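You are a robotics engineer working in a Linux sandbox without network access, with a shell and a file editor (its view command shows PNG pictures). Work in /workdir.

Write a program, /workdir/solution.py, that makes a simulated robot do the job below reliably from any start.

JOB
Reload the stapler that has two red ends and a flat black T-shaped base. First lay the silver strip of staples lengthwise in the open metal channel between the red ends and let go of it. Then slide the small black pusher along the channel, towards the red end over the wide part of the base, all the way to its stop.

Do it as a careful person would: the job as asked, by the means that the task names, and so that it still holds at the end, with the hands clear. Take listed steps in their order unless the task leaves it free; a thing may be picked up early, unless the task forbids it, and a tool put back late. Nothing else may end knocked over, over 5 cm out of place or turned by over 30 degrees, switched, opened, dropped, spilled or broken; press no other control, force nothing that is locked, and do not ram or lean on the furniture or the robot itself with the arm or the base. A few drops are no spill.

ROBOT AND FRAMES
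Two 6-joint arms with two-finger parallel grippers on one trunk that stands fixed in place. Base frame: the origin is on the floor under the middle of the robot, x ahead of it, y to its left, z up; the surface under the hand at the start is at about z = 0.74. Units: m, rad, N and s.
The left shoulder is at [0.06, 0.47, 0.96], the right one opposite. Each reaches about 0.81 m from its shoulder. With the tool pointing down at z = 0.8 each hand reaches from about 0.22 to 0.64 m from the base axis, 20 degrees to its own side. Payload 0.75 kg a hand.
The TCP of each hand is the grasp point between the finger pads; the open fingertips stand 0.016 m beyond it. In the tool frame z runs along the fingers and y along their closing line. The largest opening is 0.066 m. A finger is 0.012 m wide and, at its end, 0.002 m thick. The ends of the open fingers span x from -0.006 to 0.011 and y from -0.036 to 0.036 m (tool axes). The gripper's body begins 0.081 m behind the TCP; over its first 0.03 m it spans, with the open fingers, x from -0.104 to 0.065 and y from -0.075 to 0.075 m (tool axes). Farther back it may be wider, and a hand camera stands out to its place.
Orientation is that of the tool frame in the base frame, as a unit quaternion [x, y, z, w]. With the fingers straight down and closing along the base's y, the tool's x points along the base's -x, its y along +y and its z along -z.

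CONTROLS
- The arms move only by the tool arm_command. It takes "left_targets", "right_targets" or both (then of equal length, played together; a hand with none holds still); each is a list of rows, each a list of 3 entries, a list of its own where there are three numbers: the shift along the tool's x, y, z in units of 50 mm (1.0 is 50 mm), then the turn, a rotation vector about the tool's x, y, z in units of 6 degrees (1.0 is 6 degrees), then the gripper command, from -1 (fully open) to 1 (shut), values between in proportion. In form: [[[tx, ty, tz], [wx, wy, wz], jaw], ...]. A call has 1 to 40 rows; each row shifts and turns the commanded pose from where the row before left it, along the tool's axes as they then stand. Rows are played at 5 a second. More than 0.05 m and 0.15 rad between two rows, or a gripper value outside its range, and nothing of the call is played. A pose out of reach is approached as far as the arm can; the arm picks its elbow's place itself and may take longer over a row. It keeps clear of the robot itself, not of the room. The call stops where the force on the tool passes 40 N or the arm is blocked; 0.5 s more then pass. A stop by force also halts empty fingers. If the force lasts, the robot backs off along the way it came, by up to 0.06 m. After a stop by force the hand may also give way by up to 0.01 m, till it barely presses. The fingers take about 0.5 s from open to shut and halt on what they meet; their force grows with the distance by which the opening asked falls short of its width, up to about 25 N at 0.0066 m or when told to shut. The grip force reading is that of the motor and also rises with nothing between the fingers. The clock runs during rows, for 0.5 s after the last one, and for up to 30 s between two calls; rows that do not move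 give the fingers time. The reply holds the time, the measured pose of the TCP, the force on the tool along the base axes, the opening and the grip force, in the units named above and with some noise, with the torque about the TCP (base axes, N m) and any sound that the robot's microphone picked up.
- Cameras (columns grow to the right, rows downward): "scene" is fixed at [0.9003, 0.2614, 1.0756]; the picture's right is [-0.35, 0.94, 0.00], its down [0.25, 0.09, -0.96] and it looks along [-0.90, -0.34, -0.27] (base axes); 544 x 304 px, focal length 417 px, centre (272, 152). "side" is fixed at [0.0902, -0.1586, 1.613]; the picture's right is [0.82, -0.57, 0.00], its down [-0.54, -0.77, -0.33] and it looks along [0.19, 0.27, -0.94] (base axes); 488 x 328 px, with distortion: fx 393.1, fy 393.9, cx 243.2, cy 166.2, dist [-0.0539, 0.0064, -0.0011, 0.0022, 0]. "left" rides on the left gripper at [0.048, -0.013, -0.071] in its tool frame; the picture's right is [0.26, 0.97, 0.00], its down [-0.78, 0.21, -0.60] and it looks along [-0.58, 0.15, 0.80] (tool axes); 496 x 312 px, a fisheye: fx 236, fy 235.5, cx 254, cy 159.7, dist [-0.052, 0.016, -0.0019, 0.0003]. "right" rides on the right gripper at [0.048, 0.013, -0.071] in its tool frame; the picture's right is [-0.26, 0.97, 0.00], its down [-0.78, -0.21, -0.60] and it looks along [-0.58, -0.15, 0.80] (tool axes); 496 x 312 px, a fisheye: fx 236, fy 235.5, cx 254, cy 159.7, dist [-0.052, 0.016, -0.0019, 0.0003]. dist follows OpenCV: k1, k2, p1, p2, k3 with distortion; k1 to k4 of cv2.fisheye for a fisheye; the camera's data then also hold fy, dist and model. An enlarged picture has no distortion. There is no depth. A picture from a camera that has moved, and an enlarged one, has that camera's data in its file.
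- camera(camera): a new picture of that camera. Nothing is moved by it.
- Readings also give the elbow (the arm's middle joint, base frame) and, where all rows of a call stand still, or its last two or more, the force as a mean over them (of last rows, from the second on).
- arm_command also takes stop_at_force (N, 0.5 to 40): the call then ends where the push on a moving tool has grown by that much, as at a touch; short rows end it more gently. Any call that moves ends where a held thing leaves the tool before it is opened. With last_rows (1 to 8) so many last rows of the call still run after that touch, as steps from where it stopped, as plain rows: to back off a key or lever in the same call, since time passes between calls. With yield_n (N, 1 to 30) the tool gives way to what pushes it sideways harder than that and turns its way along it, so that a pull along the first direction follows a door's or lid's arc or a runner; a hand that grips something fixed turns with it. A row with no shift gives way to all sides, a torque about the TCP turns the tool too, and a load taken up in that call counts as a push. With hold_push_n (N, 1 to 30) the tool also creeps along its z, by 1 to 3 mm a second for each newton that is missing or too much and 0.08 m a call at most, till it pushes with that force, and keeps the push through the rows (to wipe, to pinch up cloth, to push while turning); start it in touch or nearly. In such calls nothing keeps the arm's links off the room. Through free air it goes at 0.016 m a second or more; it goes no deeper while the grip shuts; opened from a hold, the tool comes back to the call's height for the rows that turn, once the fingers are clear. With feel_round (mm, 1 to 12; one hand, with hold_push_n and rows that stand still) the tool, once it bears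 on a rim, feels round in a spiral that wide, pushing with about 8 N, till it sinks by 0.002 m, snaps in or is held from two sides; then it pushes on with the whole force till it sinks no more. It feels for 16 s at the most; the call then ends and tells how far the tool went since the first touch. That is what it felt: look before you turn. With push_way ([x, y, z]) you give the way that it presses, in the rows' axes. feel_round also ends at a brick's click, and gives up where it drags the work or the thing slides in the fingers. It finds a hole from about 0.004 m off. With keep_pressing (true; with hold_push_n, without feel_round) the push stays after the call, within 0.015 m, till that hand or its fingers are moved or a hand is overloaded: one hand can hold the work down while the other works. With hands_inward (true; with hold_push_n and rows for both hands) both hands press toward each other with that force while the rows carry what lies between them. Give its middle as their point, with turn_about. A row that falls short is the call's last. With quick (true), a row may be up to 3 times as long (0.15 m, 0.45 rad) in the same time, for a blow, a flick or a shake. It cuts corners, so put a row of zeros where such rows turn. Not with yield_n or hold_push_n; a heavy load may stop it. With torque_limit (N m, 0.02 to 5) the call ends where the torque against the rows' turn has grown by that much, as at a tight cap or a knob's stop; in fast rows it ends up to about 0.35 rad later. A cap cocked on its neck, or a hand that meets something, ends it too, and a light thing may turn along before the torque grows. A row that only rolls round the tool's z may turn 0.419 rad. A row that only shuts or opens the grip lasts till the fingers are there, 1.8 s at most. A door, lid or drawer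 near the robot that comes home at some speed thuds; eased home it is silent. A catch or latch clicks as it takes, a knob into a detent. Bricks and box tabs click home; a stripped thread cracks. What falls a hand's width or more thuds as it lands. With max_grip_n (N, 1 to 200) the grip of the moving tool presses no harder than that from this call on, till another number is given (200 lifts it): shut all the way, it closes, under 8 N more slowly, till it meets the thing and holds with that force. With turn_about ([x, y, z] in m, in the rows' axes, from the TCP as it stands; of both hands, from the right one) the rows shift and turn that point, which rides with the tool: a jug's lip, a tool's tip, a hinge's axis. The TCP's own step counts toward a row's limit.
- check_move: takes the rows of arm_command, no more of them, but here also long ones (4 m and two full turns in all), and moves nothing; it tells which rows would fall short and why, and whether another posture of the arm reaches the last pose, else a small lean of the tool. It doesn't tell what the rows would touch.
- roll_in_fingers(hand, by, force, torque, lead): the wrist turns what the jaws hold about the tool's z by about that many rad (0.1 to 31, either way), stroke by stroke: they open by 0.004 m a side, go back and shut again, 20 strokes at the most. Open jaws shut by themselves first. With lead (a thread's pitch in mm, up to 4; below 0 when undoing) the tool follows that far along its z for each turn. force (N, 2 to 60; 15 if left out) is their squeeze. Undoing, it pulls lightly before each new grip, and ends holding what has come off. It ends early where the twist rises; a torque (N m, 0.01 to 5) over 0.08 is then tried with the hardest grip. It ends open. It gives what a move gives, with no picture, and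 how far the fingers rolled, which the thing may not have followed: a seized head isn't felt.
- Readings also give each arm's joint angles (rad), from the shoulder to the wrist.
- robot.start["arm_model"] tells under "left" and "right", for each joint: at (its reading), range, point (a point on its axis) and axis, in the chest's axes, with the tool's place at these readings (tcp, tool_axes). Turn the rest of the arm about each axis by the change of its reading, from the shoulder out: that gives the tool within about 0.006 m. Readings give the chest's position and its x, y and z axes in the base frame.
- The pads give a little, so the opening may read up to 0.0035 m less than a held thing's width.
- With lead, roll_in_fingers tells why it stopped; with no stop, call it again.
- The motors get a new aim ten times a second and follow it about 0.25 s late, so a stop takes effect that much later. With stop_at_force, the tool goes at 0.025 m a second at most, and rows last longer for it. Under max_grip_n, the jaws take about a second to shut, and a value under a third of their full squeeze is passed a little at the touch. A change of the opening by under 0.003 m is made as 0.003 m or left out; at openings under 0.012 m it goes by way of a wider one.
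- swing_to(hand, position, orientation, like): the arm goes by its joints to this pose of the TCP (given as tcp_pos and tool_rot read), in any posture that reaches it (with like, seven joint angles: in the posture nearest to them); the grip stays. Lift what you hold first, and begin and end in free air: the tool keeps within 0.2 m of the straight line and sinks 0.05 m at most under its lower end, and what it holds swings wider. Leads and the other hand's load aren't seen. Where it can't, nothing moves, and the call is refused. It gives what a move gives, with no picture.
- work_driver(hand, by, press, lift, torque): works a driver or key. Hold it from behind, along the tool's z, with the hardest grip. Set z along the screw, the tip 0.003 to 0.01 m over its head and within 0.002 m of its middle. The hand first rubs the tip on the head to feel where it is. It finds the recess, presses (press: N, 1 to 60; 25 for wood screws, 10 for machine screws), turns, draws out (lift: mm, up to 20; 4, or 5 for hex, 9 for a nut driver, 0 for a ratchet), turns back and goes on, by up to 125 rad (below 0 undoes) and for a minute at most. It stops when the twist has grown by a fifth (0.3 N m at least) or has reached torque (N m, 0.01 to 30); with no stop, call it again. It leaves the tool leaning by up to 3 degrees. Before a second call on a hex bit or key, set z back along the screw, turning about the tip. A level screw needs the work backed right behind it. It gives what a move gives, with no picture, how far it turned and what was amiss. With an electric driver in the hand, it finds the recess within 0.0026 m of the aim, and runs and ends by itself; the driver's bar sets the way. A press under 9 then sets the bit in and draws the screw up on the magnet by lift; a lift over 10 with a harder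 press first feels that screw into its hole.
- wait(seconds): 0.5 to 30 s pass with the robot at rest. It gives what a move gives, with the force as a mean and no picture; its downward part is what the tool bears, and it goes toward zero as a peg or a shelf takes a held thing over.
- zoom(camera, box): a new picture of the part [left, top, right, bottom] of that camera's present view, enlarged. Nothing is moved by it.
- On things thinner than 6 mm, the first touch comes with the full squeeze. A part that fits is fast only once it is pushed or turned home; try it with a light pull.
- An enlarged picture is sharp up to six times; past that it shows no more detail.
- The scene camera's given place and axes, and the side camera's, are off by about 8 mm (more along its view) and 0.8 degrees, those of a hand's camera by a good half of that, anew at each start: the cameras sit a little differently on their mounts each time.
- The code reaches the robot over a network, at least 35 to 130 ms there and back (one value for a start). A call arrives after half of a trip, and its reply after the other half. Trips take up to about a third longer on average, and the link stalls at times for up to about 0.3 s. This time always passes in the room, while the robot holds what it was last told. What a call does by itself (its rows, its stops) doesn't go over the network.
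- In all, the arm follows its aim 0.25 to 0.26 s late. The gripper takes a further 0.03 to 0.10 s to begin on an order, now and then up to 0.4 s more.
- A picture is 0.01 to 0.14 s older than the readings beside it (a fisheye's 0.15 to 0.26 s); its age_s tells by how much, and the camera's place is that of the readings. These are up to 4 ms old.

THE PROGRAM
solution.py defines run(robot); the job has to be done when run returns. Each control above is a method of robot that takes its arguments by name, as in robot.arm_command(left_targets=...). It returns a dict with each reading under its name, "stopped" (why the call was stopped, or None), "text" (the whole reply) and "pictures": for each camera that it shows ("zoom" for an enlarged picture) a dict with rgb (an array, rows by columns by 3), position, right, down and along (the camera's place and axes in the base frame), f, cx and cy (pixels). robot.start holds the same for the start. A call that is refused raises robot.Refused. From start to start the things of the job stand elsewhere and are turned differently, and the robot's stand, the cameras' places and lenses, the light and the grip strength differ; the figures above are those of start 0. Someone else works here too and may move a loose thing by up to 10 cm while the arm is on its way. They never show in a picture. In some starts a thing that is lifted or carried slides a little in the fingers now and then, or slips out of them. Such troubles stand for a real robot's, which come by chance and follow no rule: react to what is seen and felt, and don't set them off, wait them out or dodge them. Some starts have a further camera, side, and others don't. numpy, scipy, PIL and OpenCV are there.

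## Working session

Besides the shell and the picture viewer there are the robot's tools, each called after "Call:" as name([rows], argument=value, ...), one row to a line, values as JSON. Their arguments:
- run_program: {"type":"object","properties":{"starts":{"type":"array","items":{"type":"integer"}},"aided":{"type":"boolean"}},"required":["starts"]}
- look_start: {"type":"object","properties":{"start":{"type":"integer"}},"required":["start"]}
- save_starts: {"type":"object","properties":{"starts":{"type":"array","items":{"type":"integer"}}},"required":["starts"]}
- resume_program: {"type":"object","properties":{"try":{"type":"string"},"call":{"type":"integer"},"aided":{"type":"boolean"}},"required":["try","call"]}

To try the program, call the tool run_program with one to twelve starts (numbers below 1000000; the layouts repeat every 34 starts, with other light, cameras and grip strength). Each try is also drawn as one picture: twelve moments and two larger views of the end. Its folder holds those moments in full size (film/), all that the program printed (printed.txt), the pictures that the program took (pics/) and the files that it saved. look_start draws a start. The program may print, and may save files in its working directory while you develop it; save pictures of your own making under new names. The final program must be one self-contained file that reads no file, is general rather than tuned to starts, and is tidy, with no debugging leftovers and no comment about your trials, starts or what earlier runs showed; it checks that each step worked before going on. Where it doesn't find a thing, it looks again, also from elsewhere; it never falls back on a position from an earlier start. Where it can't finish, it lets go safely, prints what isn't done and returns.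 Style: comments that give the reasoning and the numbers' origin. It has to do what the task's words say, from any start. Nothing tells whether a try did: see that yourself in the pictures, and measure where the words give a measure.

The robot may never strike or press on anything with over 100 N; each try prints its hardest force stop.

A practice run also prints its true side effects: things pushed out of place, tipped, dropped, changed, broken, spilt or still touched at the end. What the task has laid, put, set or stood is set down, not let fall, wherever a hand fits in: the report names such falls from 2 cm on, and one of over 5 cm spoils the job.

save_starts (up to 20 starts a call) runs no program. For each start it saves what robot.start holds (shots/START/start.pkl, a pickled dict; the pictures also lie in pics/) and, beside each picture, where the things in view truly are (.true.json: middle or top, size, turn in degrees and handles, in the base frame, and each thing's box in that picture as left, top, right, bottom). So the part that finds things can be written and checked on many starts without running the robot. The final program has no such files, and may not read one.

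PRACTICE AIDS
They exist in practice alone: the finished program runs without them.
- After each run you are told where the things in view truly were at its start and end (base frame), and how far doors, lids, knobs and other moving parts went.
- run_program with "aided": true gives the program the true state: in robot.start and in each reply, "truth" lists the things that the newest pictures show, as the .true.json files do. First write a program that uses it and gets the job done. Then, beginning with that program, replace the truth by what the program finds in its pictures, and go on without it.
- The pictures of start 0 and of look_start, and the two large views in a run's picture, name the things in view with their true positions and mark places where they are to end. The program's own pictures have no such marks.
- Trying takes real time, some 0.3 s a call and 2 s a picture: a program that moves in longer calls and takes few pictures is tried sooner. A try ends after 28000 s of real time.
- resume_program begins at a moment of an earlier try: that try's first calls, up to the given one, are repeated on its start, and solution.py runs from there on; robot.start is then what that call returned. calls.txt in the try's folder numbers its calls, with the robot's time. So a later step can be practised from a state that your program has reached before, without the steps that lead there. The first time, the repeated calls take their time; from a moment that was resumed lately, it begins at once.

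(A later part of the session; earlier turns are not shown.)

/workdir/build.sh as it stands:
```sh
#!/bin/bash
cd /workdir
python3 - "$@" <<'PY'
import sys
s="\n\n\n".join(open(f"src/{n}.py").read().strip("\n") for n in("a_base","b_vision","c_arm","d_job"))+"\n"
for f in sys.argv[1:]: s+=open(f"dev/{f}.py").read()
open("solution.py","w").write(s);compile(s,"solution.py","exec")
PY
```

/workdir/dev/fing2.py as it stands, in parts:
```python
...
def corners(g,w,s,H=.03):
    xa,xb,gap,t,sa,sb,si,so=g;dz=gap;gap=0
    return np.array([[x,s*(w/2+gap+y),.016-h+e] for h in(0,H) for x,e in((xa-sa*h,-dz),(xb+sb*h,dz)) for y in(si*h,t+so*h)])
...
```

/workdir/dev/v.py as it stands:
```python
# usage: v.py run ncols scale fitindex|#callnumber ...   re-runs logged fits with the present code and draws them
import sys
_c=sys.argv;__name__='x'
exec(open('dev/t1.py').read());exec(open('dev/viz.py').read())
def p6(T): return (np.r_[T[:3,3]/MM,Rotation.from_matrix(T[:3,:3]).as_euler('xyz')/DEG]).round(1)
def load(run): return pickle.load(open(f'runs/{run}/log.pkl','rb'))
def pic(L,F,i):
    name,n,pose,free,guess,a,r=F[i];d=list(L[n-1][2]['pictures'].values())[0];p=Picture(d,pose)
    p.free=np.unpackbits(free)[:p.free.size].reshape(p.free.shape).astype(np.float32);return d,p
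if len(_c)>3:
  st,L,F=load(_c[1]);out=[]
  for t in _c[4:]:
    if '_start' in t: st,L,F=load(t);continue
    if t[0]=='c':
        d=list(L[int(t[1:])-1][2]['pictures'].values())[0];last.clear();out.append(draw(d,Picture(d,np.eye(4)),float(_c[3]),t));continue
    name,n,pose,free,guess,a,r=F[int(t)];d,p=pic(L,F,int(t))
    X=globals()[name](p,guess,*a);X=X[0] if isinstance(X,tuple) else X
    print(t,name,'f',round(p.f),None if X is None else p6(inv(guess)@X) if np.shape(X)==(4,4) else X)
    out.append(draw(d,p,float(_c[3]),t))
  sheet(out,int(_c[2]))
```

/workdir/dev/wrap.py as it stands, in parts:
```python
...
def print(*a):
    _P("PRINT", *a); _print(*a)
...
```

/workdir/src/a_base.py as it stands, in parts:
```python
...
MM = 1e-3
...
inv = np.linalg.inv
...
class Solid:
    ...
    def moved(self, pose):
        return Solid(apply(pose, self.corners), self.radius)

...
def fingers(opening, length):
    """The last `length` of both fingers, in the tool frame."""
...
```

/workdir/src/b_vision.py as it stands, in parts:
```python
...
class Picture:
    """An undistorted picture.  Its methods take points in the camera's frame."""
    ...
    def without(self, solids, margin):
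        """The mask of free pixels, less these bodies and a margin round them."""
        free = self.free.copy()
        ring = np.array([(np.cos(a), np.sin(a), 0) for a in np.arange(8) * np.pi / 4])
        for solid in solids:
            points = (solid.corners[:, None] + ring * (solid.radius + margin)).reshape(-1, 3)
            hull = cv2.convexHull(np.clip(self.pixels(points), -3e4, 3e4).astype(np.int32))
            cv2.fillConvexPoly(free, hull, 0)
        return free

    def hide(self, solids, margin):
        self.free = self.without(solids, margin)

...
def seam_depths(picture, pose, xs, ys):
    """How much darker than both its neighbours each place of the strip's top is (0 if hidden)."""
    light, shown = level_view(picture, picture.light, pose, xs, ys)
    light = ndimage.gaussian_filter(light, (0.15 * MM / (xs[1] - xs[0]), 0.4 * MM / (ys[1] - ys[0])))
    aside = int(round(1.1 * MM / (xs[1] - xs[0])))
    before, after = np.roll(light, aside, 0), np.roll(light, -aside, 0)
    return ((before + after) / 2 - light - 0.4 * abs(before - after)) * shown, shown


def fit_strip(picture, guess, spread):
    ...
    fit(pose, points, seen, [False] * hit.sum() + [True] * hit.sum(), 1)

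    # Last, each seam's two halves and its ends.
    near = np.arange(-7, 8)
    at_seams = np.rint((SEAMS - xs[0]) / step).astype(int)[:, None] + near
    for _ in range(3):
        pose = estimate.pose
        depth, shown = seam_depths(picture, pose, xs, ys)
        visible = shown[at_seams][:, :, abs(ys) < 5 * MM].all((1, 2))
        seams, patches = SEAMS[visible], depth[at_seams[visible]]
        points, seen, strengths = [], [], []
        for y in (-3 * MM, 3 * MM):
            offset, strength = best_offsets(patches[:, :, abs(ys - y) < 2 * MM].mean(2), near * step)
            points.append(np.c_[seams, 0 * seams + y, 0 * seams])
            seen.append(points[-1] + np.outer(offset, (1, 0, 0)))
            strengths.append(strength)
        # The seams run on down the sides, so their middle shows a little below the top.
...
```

```bash
cd /workdir && sed 's/  */ /g; s/\[ /[/g' runs/010_start17/out.txt | cut -c1-190 | grep -B22 -A22 "PRINT Setback"
```

```text
#12 t=23.5 left move [-14.5 -193.9 -81.9 0.7 23.6 1. ] miss [0.4 1.1 -0.3] w 0.066 F [-12.1, 7.3, 0.4]
#13 fit5 fit_strip [1.3 0.4 2.4 -1. 3.3 2.9] 
>> pick 
#14 t=27.1 left move [-2.2 -3.8 -55.4 -1.2 3.4 6.9] miss [-2.4 -1.4 -1.2] w 0.066 F [3.0, -0.9, 4.5]
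#15 fit6 fit_strip [-2.6 -1.2 0.1 0.2 0.3 0.6] 
 see_strip tips [4.9 2.7 44.5 -0.5 -24.4 -0.7] skew [1.5 -2.9 -7.2] cpu 0.1
#17 t=31.1 left move [5.1 2.7 -34.2 -0.3 -0.5 1. ] miss [-0.8 -1.9 1.6] w 0.0241 F [1.7, -1.3, 5.2]
#18 fit7 fit_strip [-4.7 -0.4 -0.2 0.1 0.1 0.3] 
 see_strip tips [5.5 2.3 11.7 0. -24.3 -0.3] skew [1.6 -2.8 -7.5] cpu 0.1
#19 t=32.8 left move [5.4 2.4 -1.8 0. -0.3 0.3] miss [1. -3.2 -0.4] w 0.0241 F [-10.4, 5.6, 4.6]
#20 t=34.0 left move [-1. 3.2 0.4 0.5 -0.1 -0.5] miss [0.5 -1. -0.5] w 0.0241 F [12.0, -6.9, -8.0]
#21 fit8 fit_strip [-0.4 -0.1 0. 0.1 0.2 0.1] 
 see_strip tips [-0.1 1.1 9.3 0.1 -24.4 0.2] skew [1.7 -2.6 -7.5] cpu 0.1
#22 t=35.9 left move [-0.1 1.1 -13.5 0.1 -0.4 -0.2] miss [0.1 -0.9 -0.2] w 0.0241 F [4.3, -1.5, 5.1]
#23 fit9 fit_strip [-0.2 -0.2 -0.2 0.1 0. 0.1] 
 see_strip tips [0.1 1.1 -4.1 -0.2 -23.9 -0.2] skew [1.8 -2.6 -7.7] cpu 0.1
 TRUTH staple strip [0.313, 0.259, 0.744] -89.0
 TRUTH staple strip [0.313, 0.259, 0.777] -89.0
#25 t=39.9 left move [0. 0. 35. 0. 0. 0.] miss [-0.5 0.2 -1.6] w 0.0109 F [-2.4, 2.1, -9.8]
#26 fit10 fit_strip None 
#26 fit11 fit_strip None 
#26 fit12 fit_strip None 
PRINT Setback: the strip does not show in the fingers
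>> recover
#28 fit13 fit_stapler [1.7 -0.7 0.9 0.4 0.7 0.8] 
 find_stapler [333.2 -55.6 740. 0. 0. 90.1] cpu 0.6
>> place left 
 TRUTH staple strip [0.317, 0.114, 0.783] 0.0
#29 t=47.0 left move [6. -134.8 8. -0.1 -0.2 88.9] miss [-0.1 0.7 -0.2] w 0.0109 F [9.4, -7.7, -6.6]
 TRUTH staple strip [0.317, 0.115, 0.814] -1.0
#30 t=48.8 left move [0. 0. 31.6 0. 0. 0. ] miss [-1.1 1. 0.5] w 0.0109 F [-0.9, 0.6, -9.1]
 TRUTH staple strip [0.331, -0.084, 0.813] 2.0
#31 t=53.0 left move [9.8 -197. -0.5 -0.3 0.4 0.7] miss [2. 0.9 -1.3] w 0.0109 F [-10.4, 19.0, 0.7]
#33 fit14 fit_strip [4.1 -0.1 -1.5 -0.7 1.1 -0.4] 
#32 fit15 fit_stapler [10.3 -6.8 5.4 4. -0.2 -2.2] 
 see_stapler tips [-29.4 9. 74.9] skew [1.8 -6.6 -5.4] ends [[16.7 10.5 70.4] [-83.2 6.7 68.7]] grasp [-3.9 0.1 -2.7 0.5 -25.1 -0.1] cpu 0.5
 TRUTH staple strip [0.341, -0.067, 0.806] 0.0
#34 t=55.6 left move [9. 13.3 0.7 -1. 3.6 -2.2] miss [1.6 3. -5.7] w 0.0109 F [10.0, -16.0, -4.5]
 TRUTH staple strip [0.339, -0.067, 0.805] 0.0
#35 t=57.0 left move [-1.6 -3. 5.7 -0.8 0.1 -0.3] miss [-1. 2.6 -6.5] w 0.0109 F [-1.6, 3.7, -7.5]
 TRUTH staple strip [0.34, -0.071, 0.81] 0.0
#36 t=58.4 left move [1. -2.6 6.5 -0.8 -0.2 -0.1] miss [0.6 -0.8 -1.4] w 0.0109 F [-0.3, 1.4, -7.4]
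#38 fit16 fit_strip [4. -0. -0.2 -0.5 -0.2 -0.1] 
#37 fit17 fit_stapler [-1.2 -0.5 1.8 0. 0.3 -0.2] 
 see_stapler tips [-16.1 -0.2 72.3] skew [2.1 -6.6 -5.2] ends [[25.9 0.1 66.8] [-74.1 -0.3 66.7]] grasp [-8. 0.1 -2.4 1.1 -24.9 -0.3] cpu 0.4
```

```bash
cd /workdir && python3 dev/v.py 010_start17 2 1.0 9 c26 14 16;  sed 's/  */ /g; s/\[ /[/g' runs/010_start17/out.txt | cut -c1-190 | grep -A22 "fit17"
```

```text
9 fit_strip f 306 [-0.2 -0.2 -0.2  0.1  0.   0.1]
14 fit_strip f 307 [ 4.1 -0.1 -1.5 -0.7  1.1 -0.4]
16 fit_strip f 318 [ 4.  -0.  -0.2 -0.5 -0.2 -0.1]
#37 fit17 fit_stapler [-1.2 -0.5 1.8 0. 0.3 -0.2] 
 see_stapler tips [-16.1 -0.2 72.3] skew [2.1 -6.6 -5.2] ends [[25.9 0.1 66.8] [-74.1 -0.3 66.7]] grasp [-8. 0.1 -2.4 1.1 -24.9 -0.3] cpu 0.4
 TRUTH staple strip [0.34, -0.066, 0.8] 0.0
#39 t=60.8 left move [-0.1 4.1 -12.7 -0.1 -0.4 -0.2] miss [0.9 1. 2. ] w 0.0109 F [2.3, -4.6, 5.2]
 TRUTH staple strip [0.34, -0.065, 0.8] 0.0
#41 fit18 fit_strip [-4. -0.1 0.1 0. 0.1 0.1] 
#40 fit19 fit_stapler [-0.7 -0.7 -0.1 -0. -0.1 0.2] 
 see_stapler tips [-10.2 -0.4 61.7] skew [2. -6.5 -5.4] ends [[35.8 -0.2 56. ] [-64.2 -0.2 56.4]] grasp [-4. 0.2 -2.5 1. -24.9 -0.4] cpu 0.4
 TRUTH staple strip [0.341, -0.071, 0.784] 0.0
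#42 t=63.1 left move [-0.2 -5.8 -11.1 0.2 -0. -0. ] miss [0.6 0.6 -3.1] w 0.0109 F [-10.7, 17.2, 4.5]
 TRUTH staple strip [0.341, -0.072, 0.786] 0.0
#43 t=64.3 left move [-0.6 -0.6 3.1 -0.4 0.2 -0. ] miss [0.3 -1. -0.4] w 0.0109 F [11.6, -15.8, -5.2]
#45 fit20 fit_strip [0. 0.1 -1.9 -0.3 1.8 -0.2] 
#44 fit21 fit_stapler [0.2 -0. -0. -0.1 -0.1 0. ] 
 see_stapler tips [-17.2 -0.6 50.3] skew [1.9 -6.4 -5.4] ends [[29. -0.6 44.4] [-70.9 -0.3 41.4]] grasp [-4. 0.1 -0.7 1.4 -26.7 -0.3] cpu 0.5
 TRUTH staple strip [0.341, -0.073, 0.789] 0.0
#46 t=66.3 left move [-0.5 1.1 0.5 -1.7 -0.4 0.2] miss [1. -1.2 1.8] w 0.0109 F [12.8, -18.4, -6.0]
 TRUTH staple strip [0.339, -0.071, 0.786] 0.0
#47 t=67.5 left move [-1. 1.2 -1.8 -0. 0.2 0.3] miss [0.2 0.3 -0.5] w 0.0109 F [13.5, -19.1, -6.0]
 TRUTH staple strip [0.339, -0.071, 0.785] 0.0
#49 fit22 fit_strip [0. 0. -1.4 0. 1.7 0.1] 
#48 fit23 fit_stapler [0.2 -0.7 -0. 0.1 0.1 0.1] 
 see_stapler tips [-16. 0.5 50.3] skew [2. -6.5 -5.5] ends [[30.2 0.5 43. ] [-69.8 0.6 40.2]] grasp [-4. 0.1 0.6 1.4 -28.5 -0.5] cpu 0.4
```

View /workdir/dev/m1.png

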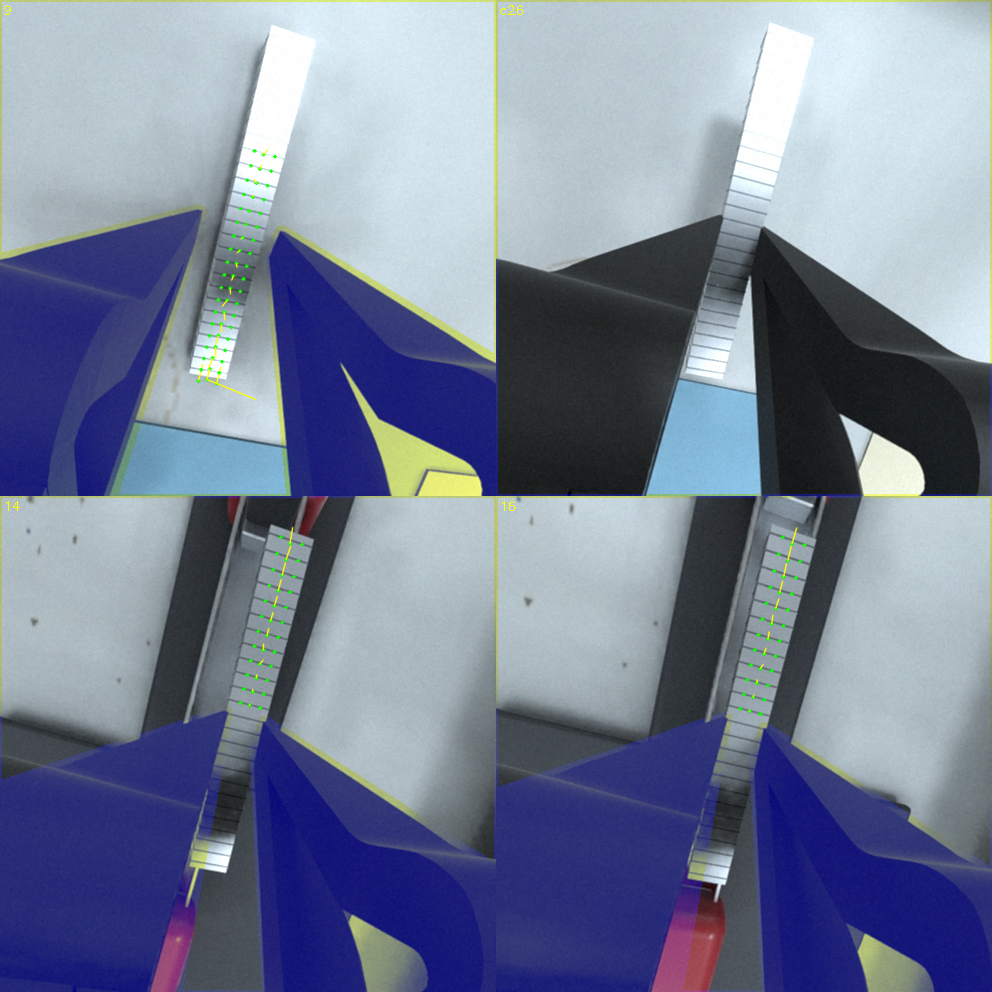

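```bash
cd /workdir && cat > dev/t12.py <<'E'
# re-run logged strip fits with the present code (finger masks rebuilt), compare
import sys,glob
_c0=sys.argv;sys.argv=sys.argv[:1]
exec(open('dev/v.py').read())
tot=collections.Counter()
for run in sorted(glob.glob('runs/0*')):
    run=run[5:]
    if not any(run.startswith(p) for p in _c0[2:]):continue
    st,L,F=load(run);M={}
    for i,f in enumerate(F):
        name,n,pose,free,guess,a,r=f;cam=L[n-1][1]['camera']
        if name=='fit_fingers': M[cam]=r[0];continue
        if name!=_c0[1]:continue
        d=list(L[n-1][2]['pictures'].values())[0];p=Picture(d,pose);w=None
        if cam in M:
            w=[c[2][cam+'_grip_width'] for c in L[:n] if cam+'_grip_width' in c[2]][-1]
            p.hide([x.moved(M[cam]) for x in fingers(w,.085)],1.2*MM)
        if name!='fit_strip': d,p=pic(L,F,i)
        X=globals()[name](p,guess,*a);tot['n']+=1
        if (X is None)!=(r is None): print(run,i,cam,w,'was',r is not None,'now',X is not None)
        elif X is not None:
            e=p6(inv(r)@X)
            if abs(e[:3]).max()>1.5 or abs(e[3:]).max()>2: print(run,i,cam,w,'change',e,'from guess',p6(inv(guess)@X))
print(tot)
E
python3 - <<'E'
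s=open('/workdir/src/b_vision.py').read()
s=s.replace("""            points = (solid.corners[:, None] + ring * (solid.radius + margin)).reshape(-1, 3)
""","""            depths = solid.corners[:, None, 2:]
            points = (solid.corners[:, None] + ring * (solid.radius + margin * depths / depths.max())).reshape(-1, 3)
""")
s=s.replace("""        visible = shown[at_seams][:, :, abs(ys) < 5 * MM].all((1, 2))""","""        visible = shown[at_seams][:, :, middle].all((1, 2))""")
s=s.replace("""    aside = int(round(1.1 * MM / (xs[1] - xs[0])))
""","""    aside = int(round(1.1 * MM / (xs[1] - xs[0])))
    # A lamp's glare hides seams, too.
    shown &= ndimage.minimum_filter(light, (4 * aside + 1, 4 * aside + 1)) < picture.light.max() - 0.02
""")
open('/workdir/src/b_vision.py','w').write(s)
E
python3 dev/t12.py fit_strip 008 009 010
```

```text
008_start8 10 left 0.011 change [-3.9 -0.2 -0.8  0.2 -0.9  0.2] from guess [ 0.  -0.2 -1.1  0.7 -0.3  0.6]
009_start32 20 right 0.0109 change [-4.  -0.1 -0.  -0.3  0.   0.3] from guess [ 0.7  0.5  0.2  0.3  0.2 -0.7]
010_start13 8 left 0.0108 change [-8.  -0.1 -0.3  0.1 -0.4  0.1] from guess [-2.5 -0.2  0.3 -0.5 -0.4 -0.3]
010_start17 7 left 0.0241 change [ 4.  -0.  -0.  -0.   0.1 -0. ] from guess [-0.7 -0.4 -0.2  0.1  0.1  0.3]
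010_start17 8 left 0.0241 change [ 4. -0. -0. -0.  0. -0.] from guess [ 3.6 -0.1  0.   0.1  0.3  0.1]
010_start17 10 left 0.0109 was False now True
010_start17 11 left 0.0109 was False now True
010_start17 12 left 0.0109 was False now True
010_start17 16 left 0.0109 change [-4.  -0.1 -0.1 -0.  -0.1  0.1] from guess [ 0.1 -0.1 -0.3 -0.5 -0.2 -0. ]
Counter({'n': 409})
```

```bash
cd /workdir && python3 dev/t12.py fit_stapler 009 010 | tail -20; ./build.sh wrap
```

```text
Counter({'n': 219})
```

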